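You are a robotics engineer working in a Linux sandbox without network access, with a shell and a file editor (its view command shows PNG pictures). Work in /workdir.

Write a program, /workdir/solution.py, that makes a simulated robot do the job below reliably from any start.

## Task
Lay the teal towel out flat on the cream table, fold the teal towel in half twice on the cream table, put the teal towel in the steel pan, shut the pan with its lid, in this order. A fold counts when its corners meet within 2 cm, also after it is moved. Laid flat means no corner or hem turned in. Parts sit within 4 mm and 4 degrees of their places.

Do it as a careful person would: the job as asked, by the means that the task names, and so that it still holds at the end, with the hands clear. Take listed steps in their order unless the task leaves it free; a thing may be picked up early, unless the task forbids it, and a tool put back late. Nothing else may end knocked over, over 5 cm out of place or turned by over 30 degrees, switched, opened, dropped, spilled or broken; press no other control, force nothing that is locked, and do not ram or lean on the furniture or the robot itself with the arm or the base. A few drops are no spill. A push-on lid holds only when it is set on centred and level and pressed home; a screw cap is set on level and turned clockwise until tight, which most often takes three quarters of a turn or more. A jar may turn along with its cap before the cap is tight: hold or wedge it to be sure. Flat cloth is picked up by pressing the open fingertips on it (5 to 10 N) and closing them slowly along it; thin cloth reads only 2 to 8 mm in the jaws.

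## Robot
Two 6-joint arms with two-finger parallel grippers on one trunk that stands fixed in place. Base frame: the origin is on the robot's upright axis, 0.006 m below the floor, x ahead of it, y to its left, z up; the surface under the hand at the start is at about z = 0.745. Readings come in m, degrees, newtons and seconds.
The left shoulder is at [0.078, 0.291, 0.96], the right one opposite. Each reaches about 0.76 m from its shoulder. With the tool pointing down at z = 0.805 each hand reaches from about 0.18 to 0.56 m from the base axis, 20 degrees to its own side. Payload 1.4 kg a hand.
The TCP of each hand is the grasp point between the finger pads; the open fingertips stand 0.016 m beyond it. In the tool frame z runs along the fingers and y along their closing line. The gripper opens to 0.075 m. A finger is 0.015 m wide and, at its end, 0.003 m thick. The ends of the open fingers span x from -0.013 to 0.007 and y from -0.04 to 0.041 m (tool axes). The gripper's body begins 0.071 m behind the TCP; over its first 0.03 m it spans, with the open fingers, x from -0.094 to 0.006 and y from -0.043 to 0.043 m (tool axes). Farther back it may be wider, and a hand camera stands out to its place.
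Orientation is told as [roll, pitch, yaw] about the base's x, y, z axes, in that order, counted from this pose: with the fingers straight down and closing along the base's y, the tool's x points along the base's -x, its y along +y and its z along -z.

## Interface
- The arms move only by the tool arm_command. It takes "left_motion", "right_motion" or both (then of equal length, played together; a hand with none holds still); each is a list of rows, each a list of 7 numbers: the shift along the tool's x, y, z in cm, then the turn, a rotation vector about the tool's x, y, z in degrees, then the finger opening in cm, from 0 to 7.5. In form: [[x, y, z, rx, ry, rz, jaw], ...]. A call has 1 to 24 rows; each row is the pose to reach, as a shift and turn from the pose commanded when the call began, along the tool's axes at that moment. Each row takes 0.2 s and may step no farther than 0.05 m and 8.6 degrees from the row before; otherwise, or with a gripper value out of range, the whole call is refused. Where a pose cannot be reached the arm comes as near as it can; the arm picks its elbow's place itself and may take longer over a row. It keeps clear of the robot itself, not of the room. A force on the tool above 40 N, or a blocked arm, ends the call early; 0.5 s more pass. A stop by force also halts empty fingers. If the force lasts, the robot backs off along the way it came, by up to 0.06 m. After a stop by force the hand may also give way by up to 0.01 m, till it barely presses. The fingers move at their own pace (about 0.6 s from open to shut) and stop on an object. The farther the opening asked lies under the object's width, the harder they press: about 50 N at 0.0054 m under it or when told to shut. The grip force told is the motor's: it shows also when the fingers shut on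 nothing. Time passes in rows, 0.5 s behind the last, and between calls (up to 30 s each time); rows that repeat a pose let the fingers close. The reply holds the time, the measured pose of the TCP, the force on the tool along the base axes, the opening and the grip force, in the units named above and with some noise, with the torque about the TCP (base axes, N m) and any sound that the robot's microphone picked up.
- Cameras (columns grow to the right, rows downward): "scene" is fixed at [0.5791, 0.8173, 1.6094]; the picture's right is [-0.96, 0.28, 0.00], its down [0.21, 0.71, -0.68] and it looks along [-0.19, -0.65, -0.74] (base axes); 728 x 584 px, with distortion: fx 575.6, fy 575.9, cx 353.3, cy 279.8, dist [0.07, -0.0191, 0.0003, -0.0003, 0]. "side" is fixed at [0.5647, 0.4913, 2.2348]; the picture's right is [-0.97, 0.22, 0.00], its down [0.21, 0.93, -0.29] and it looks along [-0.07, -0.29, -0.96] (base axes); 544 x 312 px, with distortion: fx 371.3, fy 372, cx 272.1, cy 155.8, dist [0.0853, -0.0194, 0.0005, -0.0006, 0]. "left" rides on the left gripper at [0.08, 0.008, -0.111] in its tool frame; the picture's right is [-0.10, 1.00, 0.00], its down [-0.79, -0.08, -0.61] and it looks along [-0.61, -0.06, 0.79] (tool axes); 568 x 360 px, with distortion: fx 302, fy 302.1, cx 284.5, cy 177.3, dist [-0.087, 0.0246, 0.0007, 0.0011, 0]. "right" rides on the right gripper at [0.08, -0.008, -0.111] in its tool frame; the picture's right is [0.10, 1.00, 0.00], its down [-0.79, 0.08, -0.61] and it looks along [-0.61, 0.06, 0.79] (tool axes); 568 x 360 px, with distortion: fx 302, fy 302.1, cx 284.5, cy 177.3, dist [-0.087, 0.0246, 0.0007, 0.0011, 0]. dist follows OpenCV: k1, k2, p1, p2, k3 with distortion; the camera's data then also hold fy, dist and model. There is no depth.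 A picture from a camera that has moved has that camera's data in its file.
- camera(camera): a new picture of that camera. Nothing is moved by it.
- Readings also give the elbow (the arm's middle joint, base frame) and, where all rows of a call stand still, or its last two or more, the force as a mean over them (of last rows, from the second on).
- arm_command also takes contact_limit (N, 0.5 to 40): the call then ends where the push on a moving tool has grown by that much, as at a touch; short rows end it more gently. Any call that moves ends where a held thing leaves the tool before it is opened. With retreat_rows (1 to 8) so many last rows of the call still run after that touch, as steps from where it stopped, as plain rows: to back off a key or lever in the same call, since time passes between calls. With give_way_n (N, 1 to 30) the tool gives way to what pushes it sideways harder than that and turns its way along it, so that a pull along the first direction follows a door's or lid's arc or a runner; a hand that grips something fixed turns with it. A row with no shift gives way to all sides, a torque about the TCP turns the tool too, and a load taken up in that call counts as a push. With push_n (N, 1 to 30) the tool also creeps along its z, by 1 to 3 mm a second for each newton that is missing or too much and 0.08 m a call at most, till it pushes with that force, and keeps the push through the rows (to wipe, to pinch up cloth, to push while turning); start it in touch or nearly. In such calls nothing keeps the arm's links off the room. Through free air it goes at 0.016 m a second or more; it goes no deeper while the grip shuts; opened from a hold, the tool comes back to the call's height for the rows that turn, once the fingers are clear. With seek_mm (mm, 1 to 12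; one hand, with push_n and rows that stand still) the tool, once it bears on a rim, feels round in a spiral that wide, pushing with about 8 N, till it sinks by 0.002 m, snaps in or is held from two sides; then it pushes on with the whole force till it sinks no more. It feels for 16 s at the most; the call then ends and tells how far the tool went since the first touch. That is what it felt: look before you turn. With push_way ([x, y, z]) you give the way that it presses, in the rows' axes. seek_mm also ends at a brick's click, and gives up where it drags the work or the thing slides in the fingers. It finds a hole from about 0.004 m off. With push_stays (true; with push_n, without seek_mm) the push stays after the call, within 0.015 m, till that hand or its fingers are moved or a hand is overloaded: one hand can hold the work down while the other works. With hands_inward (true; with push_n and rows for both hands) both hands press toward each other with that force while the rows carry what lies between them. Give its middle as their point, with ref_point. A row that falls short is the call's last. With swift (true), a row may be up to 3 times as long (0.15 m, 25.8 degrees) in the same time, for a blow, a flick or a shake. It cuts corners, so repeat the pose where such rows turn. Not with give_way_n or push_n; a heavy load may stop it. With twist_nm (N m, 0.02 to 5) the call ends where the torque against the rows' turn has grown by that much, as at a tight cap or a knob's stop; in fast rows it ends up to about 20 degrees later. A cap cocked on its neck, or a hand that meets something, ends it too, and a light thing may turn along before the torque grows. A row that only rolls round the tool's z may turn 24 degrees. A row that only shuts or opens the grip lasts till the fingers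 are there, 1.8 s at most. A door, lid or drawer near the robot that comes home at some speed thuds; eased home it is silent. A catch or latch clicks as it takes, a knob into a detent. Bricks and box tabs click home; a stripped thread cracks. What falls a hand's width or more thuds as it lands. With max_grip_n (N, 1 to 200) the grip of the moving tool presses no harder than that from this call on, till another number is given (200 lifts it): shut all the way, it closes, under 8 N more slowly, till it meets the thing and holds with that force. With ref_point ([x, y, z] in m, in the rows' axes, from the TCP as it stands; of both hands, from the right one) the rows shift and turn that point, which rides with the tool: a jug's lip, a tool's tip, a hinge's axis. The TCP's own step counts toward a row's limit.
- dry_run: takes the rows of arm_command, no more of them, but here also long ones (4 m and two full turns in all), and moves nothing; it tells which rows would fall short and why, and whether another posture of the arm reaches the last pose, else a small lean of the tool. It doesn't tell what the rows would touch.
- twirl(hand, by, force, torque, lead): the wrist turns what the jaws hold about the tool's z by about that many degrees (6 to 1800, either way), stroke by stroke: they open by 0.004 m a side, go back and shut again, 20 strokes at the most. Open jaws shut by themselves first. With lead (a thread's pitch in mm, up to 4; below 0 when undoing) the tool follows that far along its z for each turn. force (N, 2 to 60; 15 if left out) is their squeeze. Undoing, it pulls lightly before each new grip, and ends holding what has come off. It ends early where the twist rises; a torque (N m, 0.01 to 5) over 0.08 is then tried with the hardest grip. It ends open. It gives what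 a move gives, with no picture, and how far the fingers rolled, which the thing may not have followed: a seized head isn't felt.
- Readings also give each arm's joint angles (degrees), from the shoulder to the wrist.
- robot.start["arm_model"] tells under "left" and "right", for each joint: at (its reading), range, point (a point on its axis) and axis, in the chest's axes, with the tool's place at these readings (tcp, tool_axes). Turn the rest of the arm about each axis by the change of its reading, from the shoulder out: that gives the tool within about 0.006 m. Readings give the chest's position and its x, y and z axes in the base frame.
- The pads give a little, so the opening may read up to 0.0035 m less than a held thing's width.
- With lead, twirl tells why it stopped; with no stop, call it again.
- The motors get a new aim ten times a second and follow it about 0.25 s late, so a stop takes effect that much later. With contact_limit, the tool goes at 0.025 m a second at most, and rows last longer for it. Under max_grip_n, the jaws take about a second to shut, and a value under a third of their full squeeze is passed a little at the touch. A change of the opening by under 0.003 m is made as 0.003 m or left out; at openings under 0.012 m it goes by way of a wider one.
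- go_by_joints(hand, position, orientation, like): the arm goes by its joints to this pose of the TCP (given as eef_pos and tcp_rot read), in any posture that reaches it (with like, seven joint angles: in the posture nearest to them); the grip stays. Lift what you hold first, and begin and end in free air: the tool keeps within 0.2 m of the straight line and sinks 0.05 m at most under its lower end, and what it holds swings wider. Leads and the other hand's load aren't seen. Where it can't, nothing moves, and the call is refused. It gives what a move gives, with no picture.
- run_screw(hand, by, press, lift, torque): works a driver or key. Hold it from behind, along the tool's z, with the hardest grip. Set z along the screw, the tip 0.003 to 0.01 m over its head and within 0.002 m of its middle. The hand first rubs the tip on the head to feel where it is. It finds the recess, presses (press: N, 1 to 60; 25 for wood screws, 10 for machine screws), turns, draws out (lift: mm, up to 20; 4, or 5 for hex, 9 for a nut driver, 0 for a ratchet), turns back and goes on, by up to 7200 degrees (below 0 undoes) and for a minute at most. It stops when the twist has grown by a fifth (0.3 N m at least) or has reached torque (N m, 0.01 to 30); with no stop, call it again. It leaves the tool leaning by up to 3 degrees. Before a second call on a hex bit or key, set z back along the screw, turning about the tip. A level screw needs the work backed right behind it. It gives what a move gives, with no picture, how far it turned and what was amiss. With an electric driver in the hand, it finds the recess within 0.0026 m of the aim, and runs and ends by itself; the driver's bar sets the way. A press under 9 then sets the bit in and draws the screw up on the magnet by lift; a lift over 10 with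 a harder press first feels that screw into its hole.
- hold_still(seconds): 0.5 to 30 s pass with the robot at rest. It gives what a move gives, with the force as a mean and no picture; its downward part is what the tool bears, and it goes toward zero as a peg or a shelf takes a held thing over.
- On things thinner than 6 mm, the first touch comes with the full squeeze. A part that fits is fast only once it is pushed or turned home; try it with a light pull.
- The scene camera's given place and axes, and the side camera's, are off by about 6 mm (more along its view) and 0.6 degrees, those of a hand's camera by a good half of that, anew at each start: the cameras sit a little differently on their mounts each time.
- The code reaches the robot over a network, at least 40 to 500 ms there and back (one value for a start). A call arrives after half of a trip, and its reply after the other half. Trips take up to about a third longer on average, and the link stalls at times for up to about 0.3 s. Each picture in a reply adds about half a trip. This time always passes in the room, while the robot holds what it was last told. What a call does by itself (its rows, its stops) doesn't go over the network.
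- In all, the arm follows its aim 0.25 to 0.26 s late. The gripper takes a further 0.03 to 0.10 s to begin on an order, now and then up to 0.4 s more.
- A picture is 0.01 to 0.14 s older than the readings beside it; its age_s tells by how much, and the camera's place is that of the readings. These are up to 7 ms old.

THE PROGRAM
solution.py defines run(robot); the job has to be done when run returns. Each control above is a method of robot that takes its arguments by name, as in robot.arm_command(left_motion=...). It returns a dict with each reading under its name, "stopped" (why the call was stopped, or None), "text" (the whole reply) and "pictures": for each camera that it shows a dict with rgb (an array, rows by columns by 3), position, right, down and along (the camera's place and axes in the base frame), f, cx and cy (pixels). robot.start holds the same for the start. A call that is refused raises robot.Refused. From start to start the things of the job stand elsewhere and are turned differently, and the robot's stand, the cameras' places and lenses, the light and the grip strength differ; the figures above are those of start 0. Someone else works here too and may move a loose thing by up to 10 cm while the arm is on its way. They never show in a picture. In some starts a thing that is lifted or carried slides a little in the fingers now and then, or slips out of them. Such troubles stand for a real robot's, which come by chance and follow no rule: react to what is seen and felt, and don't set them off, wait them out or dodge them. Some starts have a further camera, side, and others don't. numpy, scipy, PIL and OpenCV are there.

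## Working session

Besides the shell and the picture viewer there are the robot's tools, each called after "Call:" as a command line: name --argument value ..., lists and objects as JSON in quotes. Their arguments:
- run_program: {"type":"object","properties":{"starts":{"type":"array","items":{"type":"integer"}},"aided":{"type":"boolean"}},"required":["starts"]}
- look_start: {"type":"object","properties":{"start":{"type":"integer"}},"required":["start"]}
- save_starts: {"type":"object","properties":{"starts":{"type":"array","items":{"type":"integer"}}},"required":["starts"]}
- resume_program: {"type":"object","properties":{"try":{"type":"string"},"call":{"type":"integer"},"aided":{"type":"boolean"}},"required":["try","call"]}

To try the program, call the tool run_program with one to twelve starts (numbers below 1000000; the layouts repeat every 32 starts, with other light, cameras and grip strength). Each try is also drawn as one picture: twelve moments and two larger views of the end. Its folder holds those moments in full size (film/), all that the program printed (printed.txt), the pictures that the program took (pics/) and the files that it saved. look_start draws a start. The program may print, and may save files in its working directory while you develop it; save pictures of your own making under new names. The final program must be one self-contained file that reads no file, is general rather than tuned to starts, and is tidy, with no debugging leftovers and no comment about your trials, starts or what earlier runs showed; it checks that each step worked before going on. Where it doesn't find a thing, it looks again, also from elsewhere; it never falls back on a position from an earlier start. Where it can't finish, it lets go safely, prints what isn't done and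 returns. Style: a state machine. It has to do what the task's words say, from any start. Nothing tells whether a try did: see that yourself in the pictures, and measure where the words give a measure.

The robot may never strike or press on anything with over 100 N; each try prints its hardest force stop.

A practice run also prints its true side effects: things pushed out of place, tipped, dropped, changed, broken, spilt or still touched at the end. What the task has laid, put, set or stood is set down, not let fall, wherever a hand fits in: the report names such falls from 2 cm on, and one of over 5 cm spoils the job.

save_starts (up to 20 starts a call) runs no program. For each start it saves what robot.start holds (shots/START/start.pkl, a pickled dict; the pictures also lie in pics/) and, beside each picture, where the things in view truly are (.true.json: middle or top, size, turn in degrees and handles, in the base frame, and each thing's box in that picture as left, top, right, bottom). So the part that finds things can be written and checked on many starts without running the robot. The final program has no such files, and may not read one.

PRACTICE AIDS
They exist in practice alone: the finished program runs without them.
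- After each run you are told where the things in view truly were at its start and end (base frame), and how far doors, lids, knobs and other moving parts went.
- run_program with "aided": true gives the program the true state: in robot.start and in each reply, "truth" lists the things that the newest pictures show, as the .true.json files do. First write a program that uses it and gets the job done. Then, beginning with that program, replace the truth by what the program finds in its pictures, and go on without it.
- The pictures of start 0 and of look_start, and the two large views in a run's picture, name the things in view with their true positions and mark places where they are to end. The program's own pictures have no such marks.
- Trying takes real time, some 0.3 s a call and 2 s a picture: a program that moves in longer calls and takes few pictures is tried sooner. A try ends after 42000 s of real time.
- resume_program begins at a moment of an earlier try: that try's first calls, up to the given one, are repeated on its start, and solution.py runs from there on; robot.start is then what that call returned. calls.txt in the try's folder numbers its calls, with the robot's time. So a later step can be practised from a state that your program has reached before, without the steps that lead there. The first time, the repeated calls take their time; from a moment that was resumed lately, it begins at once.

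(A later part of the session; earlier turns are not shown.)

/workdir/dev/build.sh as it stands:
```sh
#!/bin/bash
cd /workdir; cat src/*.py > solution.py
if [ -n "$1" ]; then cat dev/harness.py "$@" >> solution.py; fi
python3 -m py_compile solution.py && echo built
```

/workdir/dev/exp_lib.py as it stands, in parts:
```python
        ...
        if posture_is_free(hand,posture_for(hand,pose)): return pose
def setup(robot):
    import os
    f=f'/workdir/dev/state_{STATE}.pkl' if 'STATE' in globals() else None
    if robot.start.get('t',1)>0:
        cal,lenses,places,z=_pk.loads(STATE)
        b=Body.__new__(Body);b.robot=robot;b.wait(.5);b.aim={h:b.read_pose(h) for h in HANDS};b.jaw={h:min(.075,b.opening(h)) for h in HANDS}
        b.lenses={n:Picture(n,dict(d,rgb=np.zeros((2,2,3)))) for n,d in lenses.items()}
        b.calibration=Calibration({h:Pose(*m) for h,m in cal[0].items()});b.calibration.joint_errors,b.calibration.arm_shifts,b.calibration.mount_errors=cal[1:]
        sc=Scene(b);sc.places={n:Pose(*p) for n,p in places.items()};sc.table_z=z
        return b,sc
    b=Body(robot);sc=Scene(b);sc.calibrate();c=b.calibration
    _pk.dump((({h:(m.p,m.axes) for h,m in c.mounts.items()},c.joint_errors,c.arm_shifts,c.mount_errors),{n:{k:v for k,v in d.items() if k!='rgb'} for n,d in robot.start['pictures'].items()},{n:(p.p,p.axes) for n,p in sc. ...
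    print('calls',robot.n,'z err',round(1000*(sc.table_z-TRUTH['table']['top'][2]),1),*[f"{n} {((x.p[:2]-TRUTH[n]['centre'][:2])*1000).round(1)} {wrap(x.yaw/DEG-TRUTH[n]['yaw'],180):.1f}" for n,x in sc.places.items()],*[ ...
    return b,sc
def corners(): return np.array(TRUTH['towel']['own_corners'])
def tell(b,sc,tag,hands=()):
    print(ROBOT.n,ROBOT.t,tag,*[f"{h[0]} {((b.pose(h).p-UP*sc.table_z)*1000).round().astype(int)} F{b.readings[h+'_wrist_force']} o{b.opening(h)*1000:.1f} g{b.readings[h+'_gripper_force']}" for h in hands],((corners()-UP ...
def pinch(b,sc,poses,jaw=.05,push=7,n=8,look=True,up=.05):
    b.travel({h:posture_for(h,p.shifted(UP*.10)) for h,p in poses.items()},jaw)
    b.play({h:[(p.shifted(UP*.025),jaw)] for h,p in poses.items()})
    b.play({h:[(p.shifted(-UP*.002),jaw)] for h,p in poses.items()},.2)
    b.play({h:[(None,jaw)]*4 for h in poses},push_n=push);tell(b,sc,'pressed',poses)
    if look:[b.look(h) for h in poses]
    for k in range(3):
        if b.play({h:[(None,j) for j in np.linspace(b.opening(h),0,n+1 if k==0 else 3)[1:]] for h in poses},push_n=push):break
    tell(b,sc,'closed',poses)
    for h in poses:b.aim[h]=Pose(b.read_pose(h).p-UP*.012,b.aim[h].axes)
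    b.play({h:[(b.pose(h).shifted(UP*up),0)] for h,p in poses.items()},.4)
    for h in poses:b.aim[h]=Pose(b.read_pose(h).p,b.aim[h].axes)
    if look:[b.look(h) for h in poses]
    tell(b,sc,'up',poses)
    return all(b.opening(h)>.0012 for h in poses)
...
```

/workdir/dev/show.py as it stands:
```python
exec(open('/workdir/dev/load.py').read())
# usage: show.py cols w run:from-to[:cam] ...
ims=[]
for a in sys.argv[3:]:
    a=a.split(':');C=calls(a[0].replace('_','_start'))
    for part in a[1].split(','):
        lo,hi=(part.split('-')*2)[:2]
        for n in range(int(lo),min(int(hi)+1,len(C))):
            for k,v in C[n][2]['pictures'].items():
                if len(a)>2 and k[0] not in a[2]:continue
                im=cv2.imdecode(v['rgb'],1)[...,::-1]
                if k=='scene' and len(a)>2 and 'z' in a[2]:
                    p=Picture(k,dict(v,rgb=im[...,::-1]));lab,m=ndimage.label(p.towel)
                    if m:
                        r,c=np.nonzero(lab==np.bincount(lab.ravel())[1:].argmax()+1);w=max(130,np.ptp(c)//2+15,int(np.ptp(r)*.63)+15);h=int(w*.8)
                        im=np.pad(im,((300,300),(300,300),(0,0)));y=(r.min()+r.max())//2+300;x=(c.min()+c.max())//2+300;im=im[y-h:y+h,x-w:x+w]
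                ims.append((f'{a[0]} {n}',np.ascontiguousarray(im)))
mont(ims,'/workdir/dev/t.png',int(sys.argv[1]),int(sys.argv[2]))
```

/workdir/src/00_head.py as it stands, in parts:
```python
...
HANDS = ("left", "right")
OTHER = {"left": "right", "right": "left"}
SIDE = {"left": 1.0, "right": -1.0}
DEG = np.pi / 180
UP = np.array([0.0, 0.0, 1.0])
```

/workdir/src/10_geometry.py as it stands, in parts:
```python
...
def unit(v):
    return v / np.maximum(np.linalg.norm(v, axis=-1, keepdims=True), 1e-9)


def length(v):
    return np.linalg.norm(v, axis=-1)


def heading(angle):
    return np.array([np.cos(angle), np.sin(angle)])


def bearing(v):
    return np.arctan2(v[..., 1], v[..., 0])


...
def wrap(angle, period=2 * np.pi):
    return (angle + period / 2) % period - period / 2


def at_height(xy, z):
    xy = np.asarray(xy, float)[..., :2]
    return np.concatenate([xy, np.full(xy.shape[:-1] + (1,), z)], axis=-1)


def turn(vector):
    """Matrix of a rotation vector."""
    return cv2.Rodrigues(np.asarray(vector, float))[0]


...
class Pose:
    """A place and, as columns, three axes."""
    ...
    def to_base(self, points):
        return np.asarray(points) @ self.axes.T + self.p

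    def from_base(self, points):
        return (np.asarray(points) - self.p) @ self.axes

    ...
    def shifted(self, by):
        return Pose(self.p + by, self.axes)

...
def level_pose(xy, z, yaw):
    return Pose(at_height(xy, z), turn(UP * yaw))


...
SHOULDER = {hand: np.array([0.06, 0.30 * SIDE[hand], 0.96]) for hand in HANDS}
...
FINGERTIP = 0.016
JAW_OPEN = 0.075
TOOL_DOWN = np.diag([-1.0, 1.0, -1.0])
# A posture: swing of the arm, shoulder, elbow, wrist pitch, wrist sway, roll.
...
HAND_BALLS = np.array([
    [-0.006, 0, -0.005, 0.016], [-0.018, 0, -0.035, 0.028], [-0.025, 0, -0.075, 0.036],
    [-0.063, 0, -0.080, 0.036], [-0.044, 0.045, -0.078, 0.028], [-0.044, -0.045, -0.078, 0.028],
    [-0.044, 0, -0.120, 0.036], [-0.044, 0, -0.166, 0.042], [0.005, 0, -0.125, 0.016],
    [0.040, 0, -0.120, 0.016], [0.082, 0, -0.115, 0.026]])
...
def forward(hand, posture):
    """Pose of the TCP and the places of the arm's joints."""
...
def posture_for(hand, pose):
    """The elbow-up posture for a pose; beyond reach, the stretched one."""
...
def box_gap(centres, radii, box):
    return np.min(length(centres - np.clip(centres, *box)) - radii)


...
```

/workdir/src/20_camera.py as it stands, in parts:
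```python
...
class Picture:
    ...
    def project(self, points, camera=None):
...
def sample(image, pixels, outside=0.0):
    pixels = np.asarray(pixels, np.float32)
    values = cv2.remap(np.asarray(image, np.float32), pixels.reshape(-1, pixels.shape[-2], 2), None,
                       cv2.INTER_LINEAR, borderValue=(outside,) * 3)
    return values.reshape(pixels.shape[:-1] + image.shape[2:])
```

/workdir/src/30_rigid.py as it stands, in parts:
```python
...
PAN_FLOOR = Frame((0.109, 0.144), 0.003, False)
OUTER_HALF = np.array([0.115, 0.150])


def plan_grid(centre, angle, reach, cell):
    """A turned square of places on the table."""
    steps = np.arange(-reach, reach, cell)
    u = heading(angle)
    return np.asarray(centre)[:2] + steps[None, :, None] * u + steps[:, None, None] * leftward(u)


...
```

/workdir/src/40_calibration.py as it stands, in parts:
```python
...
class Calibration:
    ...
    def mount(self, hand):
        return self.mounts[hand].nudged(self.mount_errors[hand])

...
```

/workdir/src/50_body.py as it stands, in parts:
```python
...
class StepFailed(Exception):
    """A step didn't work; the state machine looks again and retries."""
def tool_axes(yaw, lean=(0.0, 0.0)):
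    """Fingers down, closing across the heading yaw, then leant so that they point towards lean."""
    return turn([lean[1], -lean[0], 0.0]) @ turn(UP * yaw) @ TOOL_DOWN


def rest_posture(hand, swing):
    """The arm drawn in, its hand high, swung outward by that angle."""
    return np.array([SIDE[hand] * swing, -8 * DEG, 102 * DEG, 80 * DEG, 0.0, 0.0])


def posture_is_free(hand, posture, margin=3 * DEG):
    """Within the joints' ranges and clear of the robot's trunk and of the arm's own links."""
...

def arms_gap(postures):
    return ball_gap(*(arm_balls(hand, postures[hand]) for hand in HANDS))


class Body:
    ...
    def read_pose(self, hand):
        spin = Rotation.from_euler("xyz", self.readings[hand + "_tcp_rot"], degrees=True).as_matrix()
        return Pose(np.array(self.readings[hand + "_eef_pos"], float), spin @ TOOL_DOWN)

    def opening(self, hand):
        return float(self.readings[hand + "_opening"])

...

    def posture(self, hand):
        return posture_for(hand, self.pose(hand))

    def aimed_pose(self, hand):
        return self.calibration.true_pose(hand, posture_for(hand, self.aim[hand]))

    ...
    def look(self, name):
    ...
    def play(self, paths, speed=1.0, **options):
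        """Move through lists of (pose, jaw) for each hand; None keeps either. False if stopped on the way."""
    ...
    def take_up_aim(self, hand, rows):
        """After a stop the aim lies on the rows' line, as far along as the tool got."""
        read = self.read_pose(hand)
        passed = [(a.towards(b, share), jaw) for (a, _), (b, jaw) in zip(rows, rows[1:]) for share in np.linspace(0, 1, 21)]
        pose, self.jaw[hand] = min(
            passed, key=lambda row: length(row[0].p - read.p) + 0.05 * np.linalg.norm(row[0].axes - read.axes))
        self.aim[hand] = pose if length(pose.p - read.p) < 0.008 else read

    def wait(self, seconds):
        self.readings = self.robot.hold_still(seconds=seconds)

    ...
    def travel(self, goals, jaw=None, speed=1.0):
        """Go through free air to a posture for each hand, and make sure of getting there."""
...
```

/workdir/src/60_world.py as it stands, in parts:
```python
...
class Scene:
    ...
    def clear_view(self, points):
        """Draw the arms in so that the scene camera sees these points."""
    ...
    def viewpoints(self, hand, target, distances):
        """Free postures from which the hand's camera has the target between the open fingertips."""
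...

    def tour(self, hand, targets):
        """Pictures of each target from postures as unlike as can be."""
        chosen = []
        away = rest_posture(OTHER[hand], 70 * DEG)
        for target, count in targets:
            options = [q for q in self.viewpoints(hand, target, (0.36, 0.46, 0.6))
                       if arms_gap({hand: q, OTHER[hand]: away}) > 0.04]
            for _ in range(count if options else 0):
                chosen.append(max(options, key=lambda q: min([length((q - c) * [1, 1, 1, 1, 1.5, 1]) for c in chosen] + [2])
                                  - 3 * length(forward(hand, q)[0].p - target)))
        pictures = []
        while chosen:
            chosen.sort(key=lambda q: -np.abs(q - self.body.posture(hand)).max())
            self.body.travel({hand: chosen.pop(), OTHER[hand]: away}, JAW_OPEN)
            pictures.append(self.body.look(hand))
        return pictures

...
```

View /workdir/dev/t.png

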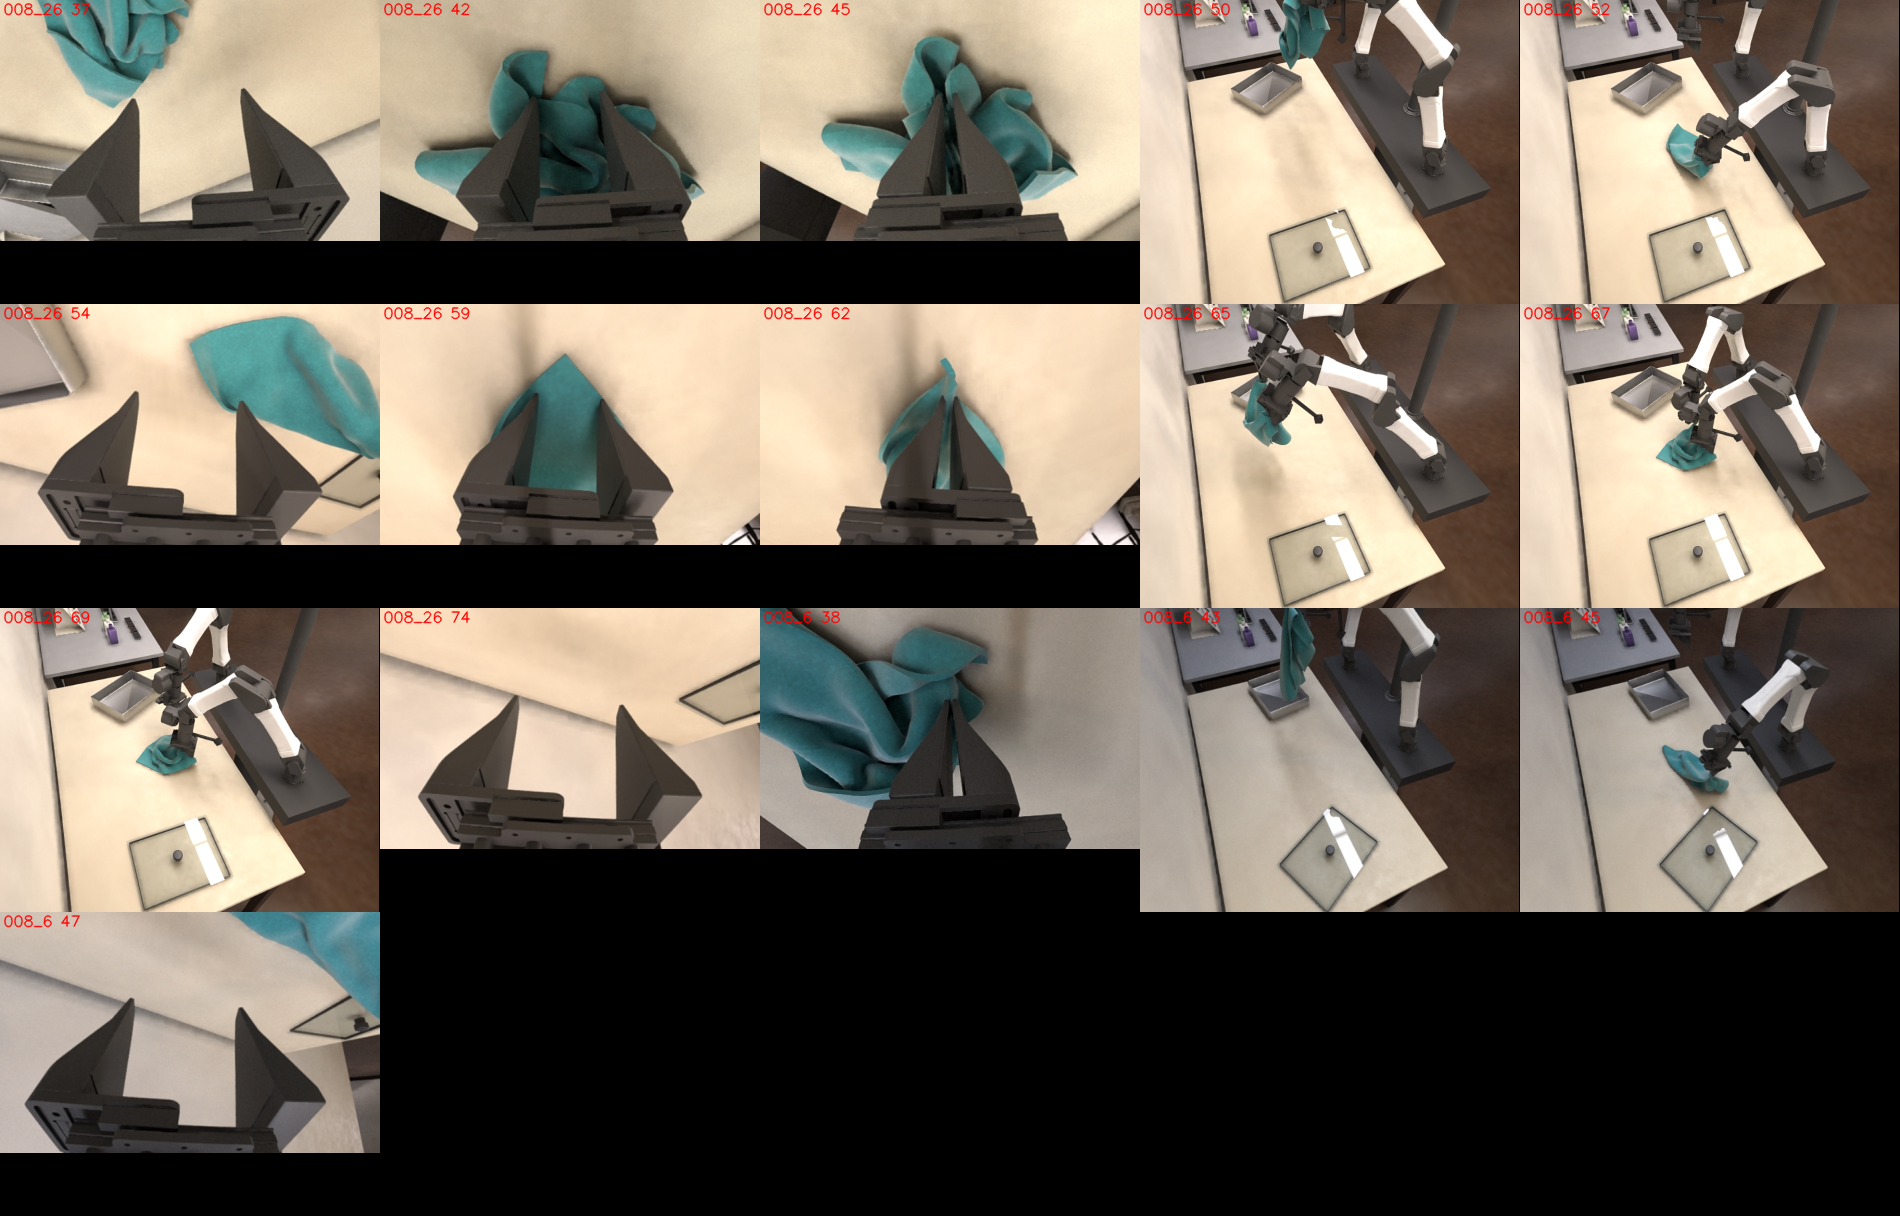

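```bash
cd /workdir && python3 - <<'E'
s=open('src/50_body.py').read()
s=s.replace('''def arms_gap(postures):''','''def tip_pose(point, axes):
    """The pose that has the middle of the fingertips at the point."""
    return Pose(np.asarray(point, float) - axes @ TIP, axes)


def reaching_pose(hand, point, yaw):
    """The fingertips at the point, the hand leant away from its shoulder no more than it needs; None if out of reach."""
    out = unit((point - SHOULDER[hand])[:2])
    yaw = bearing(out) + np.clip(wrap(yaw - bearing(out)), -100 * DEG, 100 * DEG)
    for lean in np.r_[0:106:3, -3:-40:-3] * DEG:
        pose = tip_pose(point, tool_axes(yaw, lean * out))
        if posture_is_free(hand, posture_for(hand, pose)):
            return pose
    return None


def arms_gap(postures):''')
s=s.replace('''        self.aim[hand] = pose if length(pose.p - read.p) < 0.008 else read
''','''        self.aim[hand] = read if "measured" in self.readings["stopped"] or length(pose.p - read.p) > 0.008 else pose
''')
s=s.replace('''    def posture(self, hand):
''','''    def tip(self, hand):
        return self.pose(hand).to_base(TIP)

    def yaw(self, hand):
        """The yaw that the hand would have if it were stood upright."""
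        axes = self.aimed_pose(hand).axes
        lean = np.cross(axes[:, 2], -UP)
        return bearing(-turn(unit(lean) * np.arccos(np.clip(-axes[2, 2], -1, 1))) @ axes[:, 0])

    def posture(self, hand):
''')
open('src/50_body.py','w').write(s)
s=open('src/10_geometry.py').read()
s=s.replace("JAW_OPEN = 0.075\n","TIP = np.array([-0.003, 0.0, FINGERTIP])\nJAW_OPEN = 0.075\n")
open('src/10_geometry.py','w').write(s)
s=open('src/60_world.py').read()
s=s.replace('''    def tour(self''','''    def view(self, hand, target, distance):
        """A picture of a place on the table, from as steeply above it as the hand gets."""
        body, target = self.body, at_height(target, self.table_z)
        options = [q for q in self.viewpoints(hand, target, (distance, 1.25 * distance))
                   if arms_gap({hand: q, OTHER[hand]: body.posture(OTHER[hand])}) > 0.05]

        def cost(posture):
            sight = (forward(hand, posture)[0] @ body.calibration.mount(hand)).p - target
            return length(unit(sight)[:2]) + length(sight) + 0.12 * length(posture - body.posture(hand))

        if options:
            body.travel({hand: min(options, key=cost)}, JAW_OPEN)
        return body.look(hand)

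    def gap_to_things(self, pose, jaw):
        """How far a hand at this pose is from the pan and from the lid."""
        balls = np.vstack([HAND_BALLS[:2] + [0, side * jaw / 2, 0, -0.004] for side in (1, -1)] + [HAND_BALLS[2:]])
        return min(box_gap(self.places[name].from_base(pose.to_base(balls[:, :3])), balls[:, 3], box)
                   for name, box in SOLIDS)

    def tour(self''')
open('src/60_world.py','w').write(s)
s=open('src/30_rigid.py').read()
s=s.replace('''OUTER_HALF = np.array([0.115, 0.150])
''','''OUTER_HALF = np.array([0.115, 0.150])
SOLIDS = [(name, np.array([[-x, -y, 0], [x, y, z]])) for name, x, y, z in
          (("pan", 0.113, 0.148, 0.06), ("lid", 0.115, 0.150, 0.01), ("lid", 0.014, 0.014, 0.04))]
''')
open('src/30_rigid.py','w').write(s)
E
cat > src/35_outline.py <<'E'


# ---------------------------------------------------------------- finding the towel

CLOTH = 0.003


class Outline:
    """Where the towel covers the table, as some pictures show it."""

    CELL = 0.002

    def __init__(self, pictures, z, centre, reach):
        self.grid = plan_grid(centre, 0, reach, self.CELL)
        teal = bare = np.zeros(self.grid.shape[:2], bool)
        for picture in pictures:
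            pixels = picture.project(at_height(self.grid, z))
            covered = sample(picture.towel, pixels) > 0.5
            teal = teal | covered
            bare = bare | (~covered & (sample(picture.hidden, pixels, 1.0) == 0))
        labels, count = ndimage.label(teal & ~bare)
        self.mask = labels == (np.argmax(np.bincount(labels.ravel())[1:]) + 1 if count else -1)
        self.unseen = ~teal & ~bare
        self.cells = self.grid[self.mask]
        self.area = len(self.cells) * self.CELL ** 2

    def tip(self, out, near=None, radius=np.inf):
        """The point that sticks out farthest that way, and the way in which it points."""
        cells = self.cells if near is None else self.cells[length(self.cells - near[:2]) < radius]
        if len(cells) < 100:
            raise StepFailed("the towel isn't where it was expected")
        for _ in range(2):
            reach = cells @ out
            tip = cells[reach > reach.max() - 0.002].mean(axis=0)
            cells = cells[length(cells - tip) < 0.045]
            out = unit(tip - cells.mean(axis=0))
        return tip + 0.002 * out, out
E
cat > src/70_cloth.py <<'E'


# ---------------------------------------------------------------- handling cloth

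class Hands:
    """Pinching, carrying and letting go of cloth."""

    PINCH_JAW, PINCH_PUSH, HOVER, EMPTY = 0.045, 7, 0.09, 0.0012

    def __init__(self, body, scene):
        self.body, self.scene = body, scene

    def holds(self, hand):
        return self.body.jaw[hand] < self.EMPTY < self.body.opening(hand)

    def grip_pose(self, hand, spot, closing, freedom=90):
        """A pose with both fingertips on the spot, closing as nearly along that heading as can be."""
        point = at_height(spot, self.scene.table_z)
        radial = bearing(point - SHOULDER[hand])
        options = [(closing + (flip + swerve) * DEG, swerve, tilt) for flip in (-90, 90)
                   for swerve in range(-freedom, freedom + 1, 15) for tilt in range(-32, 33, 4)]
        options.sort(key=lambda o: abs(o[1]) + 2.5 * abs(o[2]) + 0.1 * abs(wrap(o[0] - radial)) / DEG)
        for yaw, _, tilt in options:
            pose = tip_pose(point, tool_axes(yaw, tilt * DEG * heading(yaw)))
            if (all(posture_is_free(hand, posture_for(hand, pose.shifted(UP * rise))) for rise in (-0.015, 0.04))
                    and self.scene.gap_to_things(pose, self.PINCH_JAW) > 0.006):
                return pose
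        return None

    def hover(self, hand, grip):
        """Bring the open hand over a grip, and look."""
        pose = grip.shifted(UP * self.HOVER)
        if not posture_is_free(hand, posture_for(hand, pose)):
            pose = reaching_pose(hand, pose.to_base(TIP), bearing(-grip.axes[:, 0])) or pose
        self.body.travel({hand: posture_for(hand, pose)}, JAW_OPEN)
        return self.body.look(hand)

    def press(self, hand, grip, jaw):
        self.body.play({hand: [(grip.shifted(UP * 0.035), jaw)]})
        self.body.play({hand: [(grip, jaw)]}, 0.2)
        self.body.play({hand: [(None, jaw)] * 4}, push_n=self.PINCH_PUSH, push_way=(-grip.axes[2]).tolist())

    def shut(self, hand):
        body = self.body
        for rows in (8, 3, 3):
            if body.play({hand: [(None, jaw) for jaw in np.linspace(body.opening(hand), 0, rows + 1)[1:]]},
                         push_n=self.PINCH_PUSH, push_way=(-body.pose(hand).axes[2]).tolist()):
                break

    def ease_off(self, hand, rise, jaw):
        """Rise from a press, which has moved the aim down by an unknown way."""
        body = self.body
        body.aim[hand] = Pose(at_height(body.aim[hand].p, body.read_pose(hand).p[2] - 0.012), body.aim[hand].axes)
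        body.play({hand: [(body.aimed_pose(hand).shifted(UP * (rise + 0.012)), jaw)]}, 0.4)
        body.aim[hand] = Pose(at_height(body.aim[hand].p, body.read_pose(hand).p[2] + 0.002), body.aim[hand].axes)

    def carry(self, ways, speed=0.7, yaws=None):
        """Take the fingertips through points, turning each hand to its yaw by the end."""
        body, paths = self.body, {}
        held = [hand for hand in HANDS if self.holds(hand)]
        for hand, way in ways.items():
            points = np.vstack([body.aimed_pose(hand).to_base(TIP), way])
            points = np.vstack([np.linspace(a, b, 4)[1:] for a, b in zip(points, points[1:])])
            now = body.yaw(hand)
            turning = np.linspace(now, now if yaws is None else yaws[hand], len(points) + 1)[1:]
            paths[hand] = [(reaching_pose(hand, point, yaw), None) for point, yaw in zip(points, turning)]
            if any(pose is None for pose, _ in paths[hand]):
                raise StepFailed("a place is out of reach")
        if not body.play(paths, speed) or not all(self.holds(hand) for hand in held):
            raise StepFailed("the towel slipped or an arm was held up")

    def let_go(self, hands, away, jaw=0.05):
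        body = self.body
        body.play({hand: [(None, jaw / 2), (None, jaw), (body.aimed_pose(hand).shifted(away[hand] / 3), jaw)] for hand in hands}, 0.4)
        self.carry({hand: [body.tip(hand) + away[hand] * 2 / 3] for hand in hands})

    def pinch_tip(self, hand, tip, out, inset=0.03):
        """Pinch a corner that sticks out, looking again from just above it."""
        for attempt in range(3):
            for _ in range(3):
                grip = self.grip_pose(hand, tip - out * inset, bearing(out) + np.pi / 2)
                if grip is None:
                    raise StepFailed("the corner is out of reach")
                seen = tip
                tip, out = Outline([self.hover(hand, grip)], self.scene.table_z + CLOTH, tip, 0.14).tip(out, tip, 0.07)
                if length(tip - seen) < 0.02:
                    break
            self.press(hand, self.grip_pose(hand, tip - out * (inset + 0.006 * attempt), bearing(out) + np.pi / 2) or grip,
                       self.PINCH_JAW)
            self.body.look(hand)
            self.shut(hand)
            self.ease_off(hand, 0.03, 0.0)
            if self.holds(hand):
                return
        raise StepFailed("the fingers didn't get hold of the corner")
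E
python3 - <<'E'
s=open('/workdir/dev/exp_lib.py').read()
s=s[s.index('def setup'):s.index('def pinch')]
open('/workdir/dev/exp_lib.py','w').write('\n'+s)
E
cat > dev/exp_b.py <<'E'

def stretch(b,sc,H,most):
    for k in range(14):
        tips={h:b.aimed_pose(h).to_base(TIP) for h in HANDS};span=length(tips['left']-tips['right']);real=length(b.tip('left')-b.tip('right'))
        print('   span',round(span*1000),round(real*1000),[b.readings[h+'_wrist_force'][1] for h in HANDS],[b.opening(h) for h in HANDS])
        if span-real>.02 or span>most:break
        u=unit(tips['left']-tips['right']);b.play({h:[(b.aimed_pose(h).shifted(u*SIDE[h]*.006),None)] for h in HANDS})
    return real
@logged
def run(robot):
    b,sc=setup(robot);z=sc.table_z;mid=(sc.places['lid'].p[1]+sc.places['pan'].p[1])/2;H=Hands(b,sc)
    site=level_pose([.42,mid],z,0);S=site.to_base
    area=at_height(plan_grid((.42,mid),0,.28,.07).reshape(-1,2),z)
    sc.clear_view(area);O=Outline([b.look('scene')],z+.02,site.p,.5)
    c=O.cells.mean(0);h='left' if c[1]>0 else 'right'
    spot=c+.05*unit(SHOULDER[h][:2]-c);g=H.grip_pose(h,spot,bearing(SHOULDER[h][:2]-c)+np.pi/2);H.hover(h,g);H.press(h,g,.045);H.shut(h);H.ease_off(h,.04,0);tell(b,sc,'first',[h])
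    for it in range(5):
        s=SIDE[h];o=OTHER[h]
        H.carry({h:[b.tip(h)+UP*.08,S([-.04,-s*.05,.57])]},yaws={h:-s*.8});b.wait(1);p=b.look('scene');tell(b,sc,'hang',[h])
        k=corners()[:,2].argmin();L=b.tip(h)[2]-corners()[k,2];print('L',L)
        H.carry({h:S([[-.04,-s*.17,L+.02],[-.04,-s*.04,L-.05],[-.04,s*.10,L-.14],[-.04,s*.20,max(L-.2,.08)]])});p=b.look('scene');tell(b,sc,'dragged',[h])
        q=sc.view(o,S([-.04,-s*.09,0]),.33)
        tip,out=Outline([p,q],z+.004,site.p,.4).tip(np.array([0,-s]));print('tip',tip,out)
        H.pinch_tip(o,tip,out);tell(b,sc,'pinched',[o])
        if L>.46:break
        H.carry({o:S([[-.04,-s*.03,.36]]),h:S([[-.04,s*.15,.36-.45*L]])},yaws={h:-s*.8,o:s*.8})
        H.let_go([h],{h:np.array([0,s*.09,.03])});b.travel({h:rest_posture(h,10*DEG)},.075);h=o
    def both(*steps): return {h:S([[x,SIDE[h]*span/2,zz] for x,zz,span in steps]) for h in HANDS}
    H.carry(both((-.06,.33,.38),(-.12,.3,.42)),yaws={h:-SIDE[h]*1.2 for h in HANDS});span=stretch(b,sc,H,.54);b.look('scene');tell(b,sc,'diag',HANDS)
    H.carry(both((-.13,.25,span),(-.03,.18,span),(.15,.035,span)),yaws={h:-SIDE[h]*1.2 for h in HANDS});b.look('scene');tell(b,sc,'down',HANDS)
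    o='right' if mid<0 else 'left';s=SIDE[o];H.let_go([o],{o:np.array([0,s*.03,.1])})
    q=sc.view(o,S([-.09,s*.1,0]),.33);p=b.look('scene')
    tip,out=Outline([p,q],z+.004,site.p,.4).tip(unit(np.array([-1,s*.3])),S([-.1,s*.12,0]),.12);print('tip',tip,out)
    H.pinch_tip(o,tip,out);tell(b,sc,'pinched',[o])
    H.carry(both((0,.2,.33),(-.12,.34,.35)),yaws={h:-SIDE[h]*1.2 for h in HANDS});span=stretch(b,sc,H,.47);b.look('scene');tell(b,sc,'edge',HANDS)
    H.carry(both((-.16,.30,span),(-.06,.22,span),(.14,.025,span)),yaws={h:-SIDE[h]*1.5 for h in HANDS});b.look('scene');tell(b,sc,'down',HANDS)
    H.let_go(HANDS,{h:np.array([0,SIDE[h]*.02,.1]) for h in HANDS})
    sc.clear_view(area);b.look('scene');tell(b,sc,'laid')
E
dev/build.sh dev/exp_lib.py dev/exp_b.py
```

```text
built
```

Call:
run_program --starts '[26,6,16]' --aided true

```text
start 26: the program ran to its end; ended at 133 s after 72 calls; force stops 0; side effects: face towel is still touched; picture: runs/009_start26/film.png
truly, at the start (base frame, m): teal towel middle [0.387, -0.038, 0.754], its own corners [[0.438, 0.053, 0.736], [0.427, -0.109, 0.735], [0.454, -0.046, 0.782], [0.241, 0.007, 0.735]], 26% lying open; cream table top [0.527, -0.069, 0.732], turned -89.0 degrees; steel pan top [0.502, -0.488, 0.736], turned 124.0 degrees; steel pan middle [0.502, -0.488, 0.762], turned 124.0 degrees; clear pan lid middle [0.529, 0.396, 0.752], turned -90.0 degrees
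truly, at the end (base frame, m): teal towel middle [0.377, -0.132, 0.916], its own corners [[0.398, -0.134, 1.199], [0.394, -0.211, 0.77], [0.311, -0.121, 0.74], [0.423, -0.176, 0.928]], 13% lying open; cream table top [0.527, -0.069, 0.732], turned -89.0 degrees; steel pan top [0.502, -0.488, 0.736], turned 124.0 degrees; steel pan middle [0.502, -0.488, 0.762], turned 124.0 degrees; clear pan lid middle [0.529, 0.396, 0.752], turned -90.0 degrees
ip, 0.14).tip(out, tip, 0.07)
               ~~~~~~~~~~~~~~~~~~~~~~~~~~~~~~~~~~~~~~~~~~~~~~~~~~~~~~~~~~~~~~~~~~~~~~~~~~~~^^^^^^^^^^^^^^^^
  File "solution.py", line 519, in tip
    raise StepFailed("the towel isn't where it was expected")
<run_path>.StepFailed: the towel isn't where it was expected

start 6: the program ran to its end; ended at 122 s after 60 calls; force stops 0; side effects: face towel is still touched; picture: runs/009_start6/film.png
truly, at the start (base frame, m): teal towel middle [0.446, 0.102, 0.765], its own corners [[0.538, 0.165, 0.749], [0.473, 0.026, 0.755], [0.47, 0.082, 0.807], [0.335, 0.195, 0.746]], 26% lying open; cream table top [0.537, 0.115, 0.743], turned -87.0 degrees; steel pan top [0.464, -0.326, 0.747], turned 12.0 degrees; steel pan middle [0.464, -0.326, 0.773], turned 12.0 degrees; clear pan lid middle [0.502, 0.563, 0.763], turned -61.0 degrees
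truly, at the end (base frame, m): teal towel middle [0.403, 0.259, 0.847], its own corners [[0.428, 0.273, 0.746], [0.353, 0.197, 0.746], [0.381, 0.292, 0.768], [0.403, 0.284, 0.786]], 14% lying open; cream table top [0.537, 0.115, 0.743], turned -87.0 degrees; steel pan top [0.416, -0.368, 0.747], turned 12.0 degrees; steel pan middle [0.416, -0.368, 0.773], turned 12.0 degrees; clear pan lid middle [0.502, 0.563, 0.763], turned -61.0 degrees
15,.36-.45*L]])},yaws={h:-s*.8,o:s*.8})
    ~~~~~~~^^^^^^^^^^^^^^^^^^^^^^^^^^^^^^^^^^^^^^^^^^^^^^^^^^^^^^^^^^^^^^^^^^^^^^^^^^^^^^^^
  File "solution.py", line 993, in carry
    raise StepFailed("the towel slipped or an arm was held up")
<run_path>.StepFailed: the towel slipped or an arm was held up

start 16: the program ran to its end; ended at 215 s after 125 calls; force stops 0; side effects: none; picture: runs/009_start16/film.png
truly, at the start (base frame, m): teal towel middle [0.424, -0.037, 0.768], its own corners [[0.522, -0.009, 0.749], [0.395, -0.115, 0.747], [0.477, -0.102, 0.764], [0.356, 0.097, 0.748]], 25% lying open; cream table top [0.504, -0.022, 0.745], turned -89.0 degrees; steel pan top [0.384, -0.343, 0.749], turned 87.0 degrees; steel pan middle [0.384, -0.343, 0.775], turned 87.0 degrees; clear pan lid middle [0.496, 0.428, 0.765], turned -89.0 degrees
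truly, at the end (base frame, m): teal towel middle [0.46, 0.044, 0.75], its own corners [[0.313, 0.257, 0.748], [0.361, -0.184, 0.754], [0.563, -0.174, 0.774], [0.538, 0.266, 0.762]], 82% lying open; cream table top [0.504, -0.022, 0.745], turned -89.0 degrees; steel pan top [0.384, -0.343, 0.749], turned 87.0 degrees; steel pan middle [0.384, -0.343, 0.775], turned 87.0 degrees; clear pan lid middle [0.496, 0.428, 0.765], turned -89.0 degrees
```

```bash
cd /workdir && for s in 16 26 6; do grep -v "^ *\(File\|Trace\|~\|\^\)" runs/009_start$s/log.txt | cut -c1-230 | head -40; done; python3 dev/show.py 5 380 009_16:48-200:lrsz
```

```text
calls 33 z err -0.4 lid [0.3 3.8] 0.6 pan [ 0.8 -1.1] 1.0 sl0.5 sp4.9 ll0.8 ll1.8 ll0.7 lp10.3 lp4.0 ll1.5 lp2.9 rp2.0 rp3.0 rp1.5 rl0.8 rl1.6 rl2.0 rp8.6
42 78.0 first r [374 -53  55] F[2.0, 0.8, -1.7] o7.9 g26.5 [[524, -7, 4], [400, -121, 2], [469, -86, 43], [348, 92, 3]] 0.24
45 83.7 hang r [373  79 566] F[-0.1, -1.3, -2.2] o7.7 g25.4 [[373, 157, 286], [452, 85, 343], [447, 114, 548], [353, 173, 349]] 0.12
L 0.27840509314168704
48 90.5 dragged r [ 378 -156   98] F[4.2, 1.6, -0.5] o7.6 g25.0 [[373, 129, 3], [415, 27, 8], [473, -130, 40], [356, 84, 22]] 0.27
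tip [0.372 0.127] [-0.078  0.997]
58 110.3 pinched l [373 103  39] F[1.9, -1.5, -0.7] o5.6 g6.2 [[376, 130, 36], [415, 27, 8], [473, -130, 40], [364, 86, 27]] 0.25
65 122.6 hang l [368   8 565] F[-1.2, 2.3, -3.8] o5.4 g5.6 [[361, 13, 537], [411, 29, 182], [405, -83, 81], [464, 0, 339]] 0.09
L 0.4811384492249299
67 128.1 dragged l [376 244 296] F[2.8, -1.8, 1.2] o3.5 g50.0 [[358, 262, 289], [411, 80, 2], [450, -128, 16], [374, 257, 19]] 0.27
tip [ 0.454 -0.125] [ 0.251 -0.968]
77 144.5 pinched r [446 -96  33] F[-5.0, -3.4, 0.8] o5.2 g49.6 [[358, 262, 289], [413, 79, 2], [447, -127, 35], [373, 256, 19]] 0.26
   span 420 419 [-0.1, 2.5] [0.0034, 0.005]
   span 432 429 [-1.4, 1.3] [0.0034, 0.005]
   span 444 441 [-1.1, 1.3] [0.0034, 0.005]
   span 456 454 [-1.3, 2.9] [0.0034, 0.005]
   span 468 464 [-1.7, 1.7] [0.0034, 0.005]
   span 480 476 [-0.9, 0.8] [0.0034, 0.005]
   span 492 486 [-0.4, 2.3] [0.0034, 0.005]
   span 504 498 [-1.1, 3.0] [0.0034, 0.005]
   span 516 508 [-2.5, 2.7] [0.0034, 0.005]
   span 528 517 [-2.4, -0.2] [0.0034, 0.005]
   span 540 524 [-2.8, 3.7] [0.0034, 0.005]
   span 552 532 [-3.4, 3.9] [0.0034, 0.005]
90 156.7 diag l [297 314 314] F[0.0, -3.4, -0.4] o3.4 g50.3 r [ 303 -228  318] F[-0.3, 3.9, 0.3] o5.0 g48.7 [[289, 333, 307], [308, -64, 132], [282, -253, 312], [292, 114, 119]] 0.19
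92 160.9 down l [572 305  50] F[-9.4, -0.8, -0.9] o3.4 g50.2 r [ 570 -219   53] F[-9.3, -2.2, -0.7] o5.0 g48.1 [[565, 321, 45], [405, -67, 9], [553, -243, 57], [384, 124, 3]] 0.53
tip [0.389 0.12 ] [-0.999  0.045]
   STOP 105 stopped in row 3 (left hand): the held thing left the tool; the commanded pose is now the measured one
113 195.6 pinched l [411 110  34] F[-1.4, 0.7, -0.4] o6.0 g5.1 [[590, 289, 15], [404, -75, 9], [555, -244, 58], [382, 112, 34]] 0.56
   span 350 347 [-0.3, 0.1] [0.0033, 0.005]
   span 362 357 [-0.7, 0.4] [0.0033, 0.005]
   span 374 365 [-1.5, 2.4] [0.0033, 0.005]
   span 386 368 [-4.8, 3.0] [0.0033, 0.005]
   span 398 371 [-4.0, 4.7] [0.0033, 0.005]
119 202.4 edge l [293 234 357] F[0.8, -4.0, 0.7] o3.3 g50.0 r [ 295 -150  356] F[0.8, 4.7, 1.6] o5.0 g48.3 [[293, 243, 81], [324, -162, 154], [274, -175, 345], [276, 258, 349]] 0.16
121 206.7 down l [558 230  43] F[-7.9, 2.2, 0.0] o3.3 g50.0 r [ 556 -140   45] F[-3.4, -1.8, -0.3] o5.0 g47.7 [[314, 258, 3], [364, -184, 8], [546, -168, 49], [552, 256, 46]] 0.78
125 214.7 laid [[313, 257, 3], [361, -184, 9], [563, -174, 29], [538, 266, 17]] 0.82
real 528 cpu 9
calls 33 z err -0.6 lid [2.4 3.1] -0.1 pan [-1.1 -0.5] -0.3 sl0.7 sp1.6 ll1.6 ll2.3 lp5.6 lp5.8 lp5.7 ll1.2 ll1.9 rp1.8 rl1.5 rl2.0 rl4.1 rp2.9 rp1.3 rp1.2
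42 81.4 first r [332 -70  55] F[-1.3, -1.8, -1.0] o5.5 g5.8 [[439, 53, 4], [426, -110, 4], [437, -51, 65], [242, 6, 4]] 0.26
45 87.5 hang r [367  -6 567] F[1.2, 0.1, 0.8] o5.5 g6.0 [[463, 62, 273], [418, -36, 323], [343, 8, 401], [334, 86, 350]] 0.13
L 0.29110232912358636
48 94.2 dragged r [ 378 -248  110] F[0.6, 1.1, 0.0] o5.5 g6.0 [[495, 72, 16], [442, -29, 4], [361, -138, 3], [243, -78, 6]] 0.38
tip [0.491 0.064] [0.599 0.801]
58 112.3 pinched l [476  51  26] F[0.7, -0.3, -0.7] o7.4 g25.4 [[493, 70, 25], [443, -28, 4], [361, -138, 3], [246, -75, 5]] 0.36
65 125.8 hang l [378 -81 531] F[0.7, -0.1, -0.3] o4.9 g11.1 [[384, -98, 551], [379, -188, 126], [318, -111, 8], [417, -155, 282]] 0.11
L 0.5206952324800992
68 128.1 dragged l [ 390 -115  452] F[4.8, -4.4, 3.2] o4.9 g11.5 [[398, -134, 468], [386, -206, 37], [311, -121, 9], [432, -180, 200]] 0.13
tip [ 0.292 -0.447] [-0.053 -0.999]
    ROBOT = Logged(robot); fn(ROBOT)
    H.pinch_tip(o,tip,out);tell(b,sc,'pinched',[o])
    tip, out = Outline([self.hover(hand, grip)], self.scene.table_z + CLOTH, tip, 0.14).tip(out, tip, 0.07)
    raise StepFailed("the towel isn't where it was expected")
<run_path>.StepFailed: the towel isn't where it was expected
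real 246 cpu 8
calls 26 z err -0.7 lid [0.8 1.4] 0.0 pan [43.5 38. ] -0.1 sl0.9 sp0.8 ll1.9 ll2.3 lp7.2 lp2.2 lp11.5 ll1.6 ll1.4 rp4.5
35 72.6 first l [383 141  53] F[-0.4, 0.8, -1.6] o7.2 g30.0 [[539, 165, 4], [473, 27, 13], [477, 79, 68], [334, 191, 4]] 0.24
38 78.5 hang l [368  80 568] F[0.1, 0.7, -1.8] o6.8 g28.8 [[425, 91, 334], [330, 63, 314], [393, 90, 399], [433, 40, 415]] 0.14
L 0.2507098685228055
41 85.8 dragged l [381 317  98] F[4.6, -1.3, -0.6] o6.8 g29.2 [[382, 107, 22], [355, 32, 4], [350, 171, 3], [418, 172, 14]] 0.27
tip [0.353 0.058] [-0.276 -0.961]
59 118.3 pinched r [358  86  30] F[-1.8, -1.9, -1.3] o4.9 g10.8 [[380, 111, 19], [352, 35, 18], [350, 170, 3], [417, 173, 14]] 0.26
   STOP 60 stopped in row 11 (right hand): the held thing left the tool; the commanded pose is now the measured one
    ROBOT = Logged(robot); fn(ROBOT)
    H.carry({o:S([[-.04,-s*.03,.36]]),h:S([[-.04,s*.15,.36-.45*L]])},yaws={h:-s*.8,o:s*.8})
    raise StepFailed("the towel slipped or an arm was held up")
<run_path>.StepFailed: the towel slipped or an arm was held up
real 328 cpu 7
```

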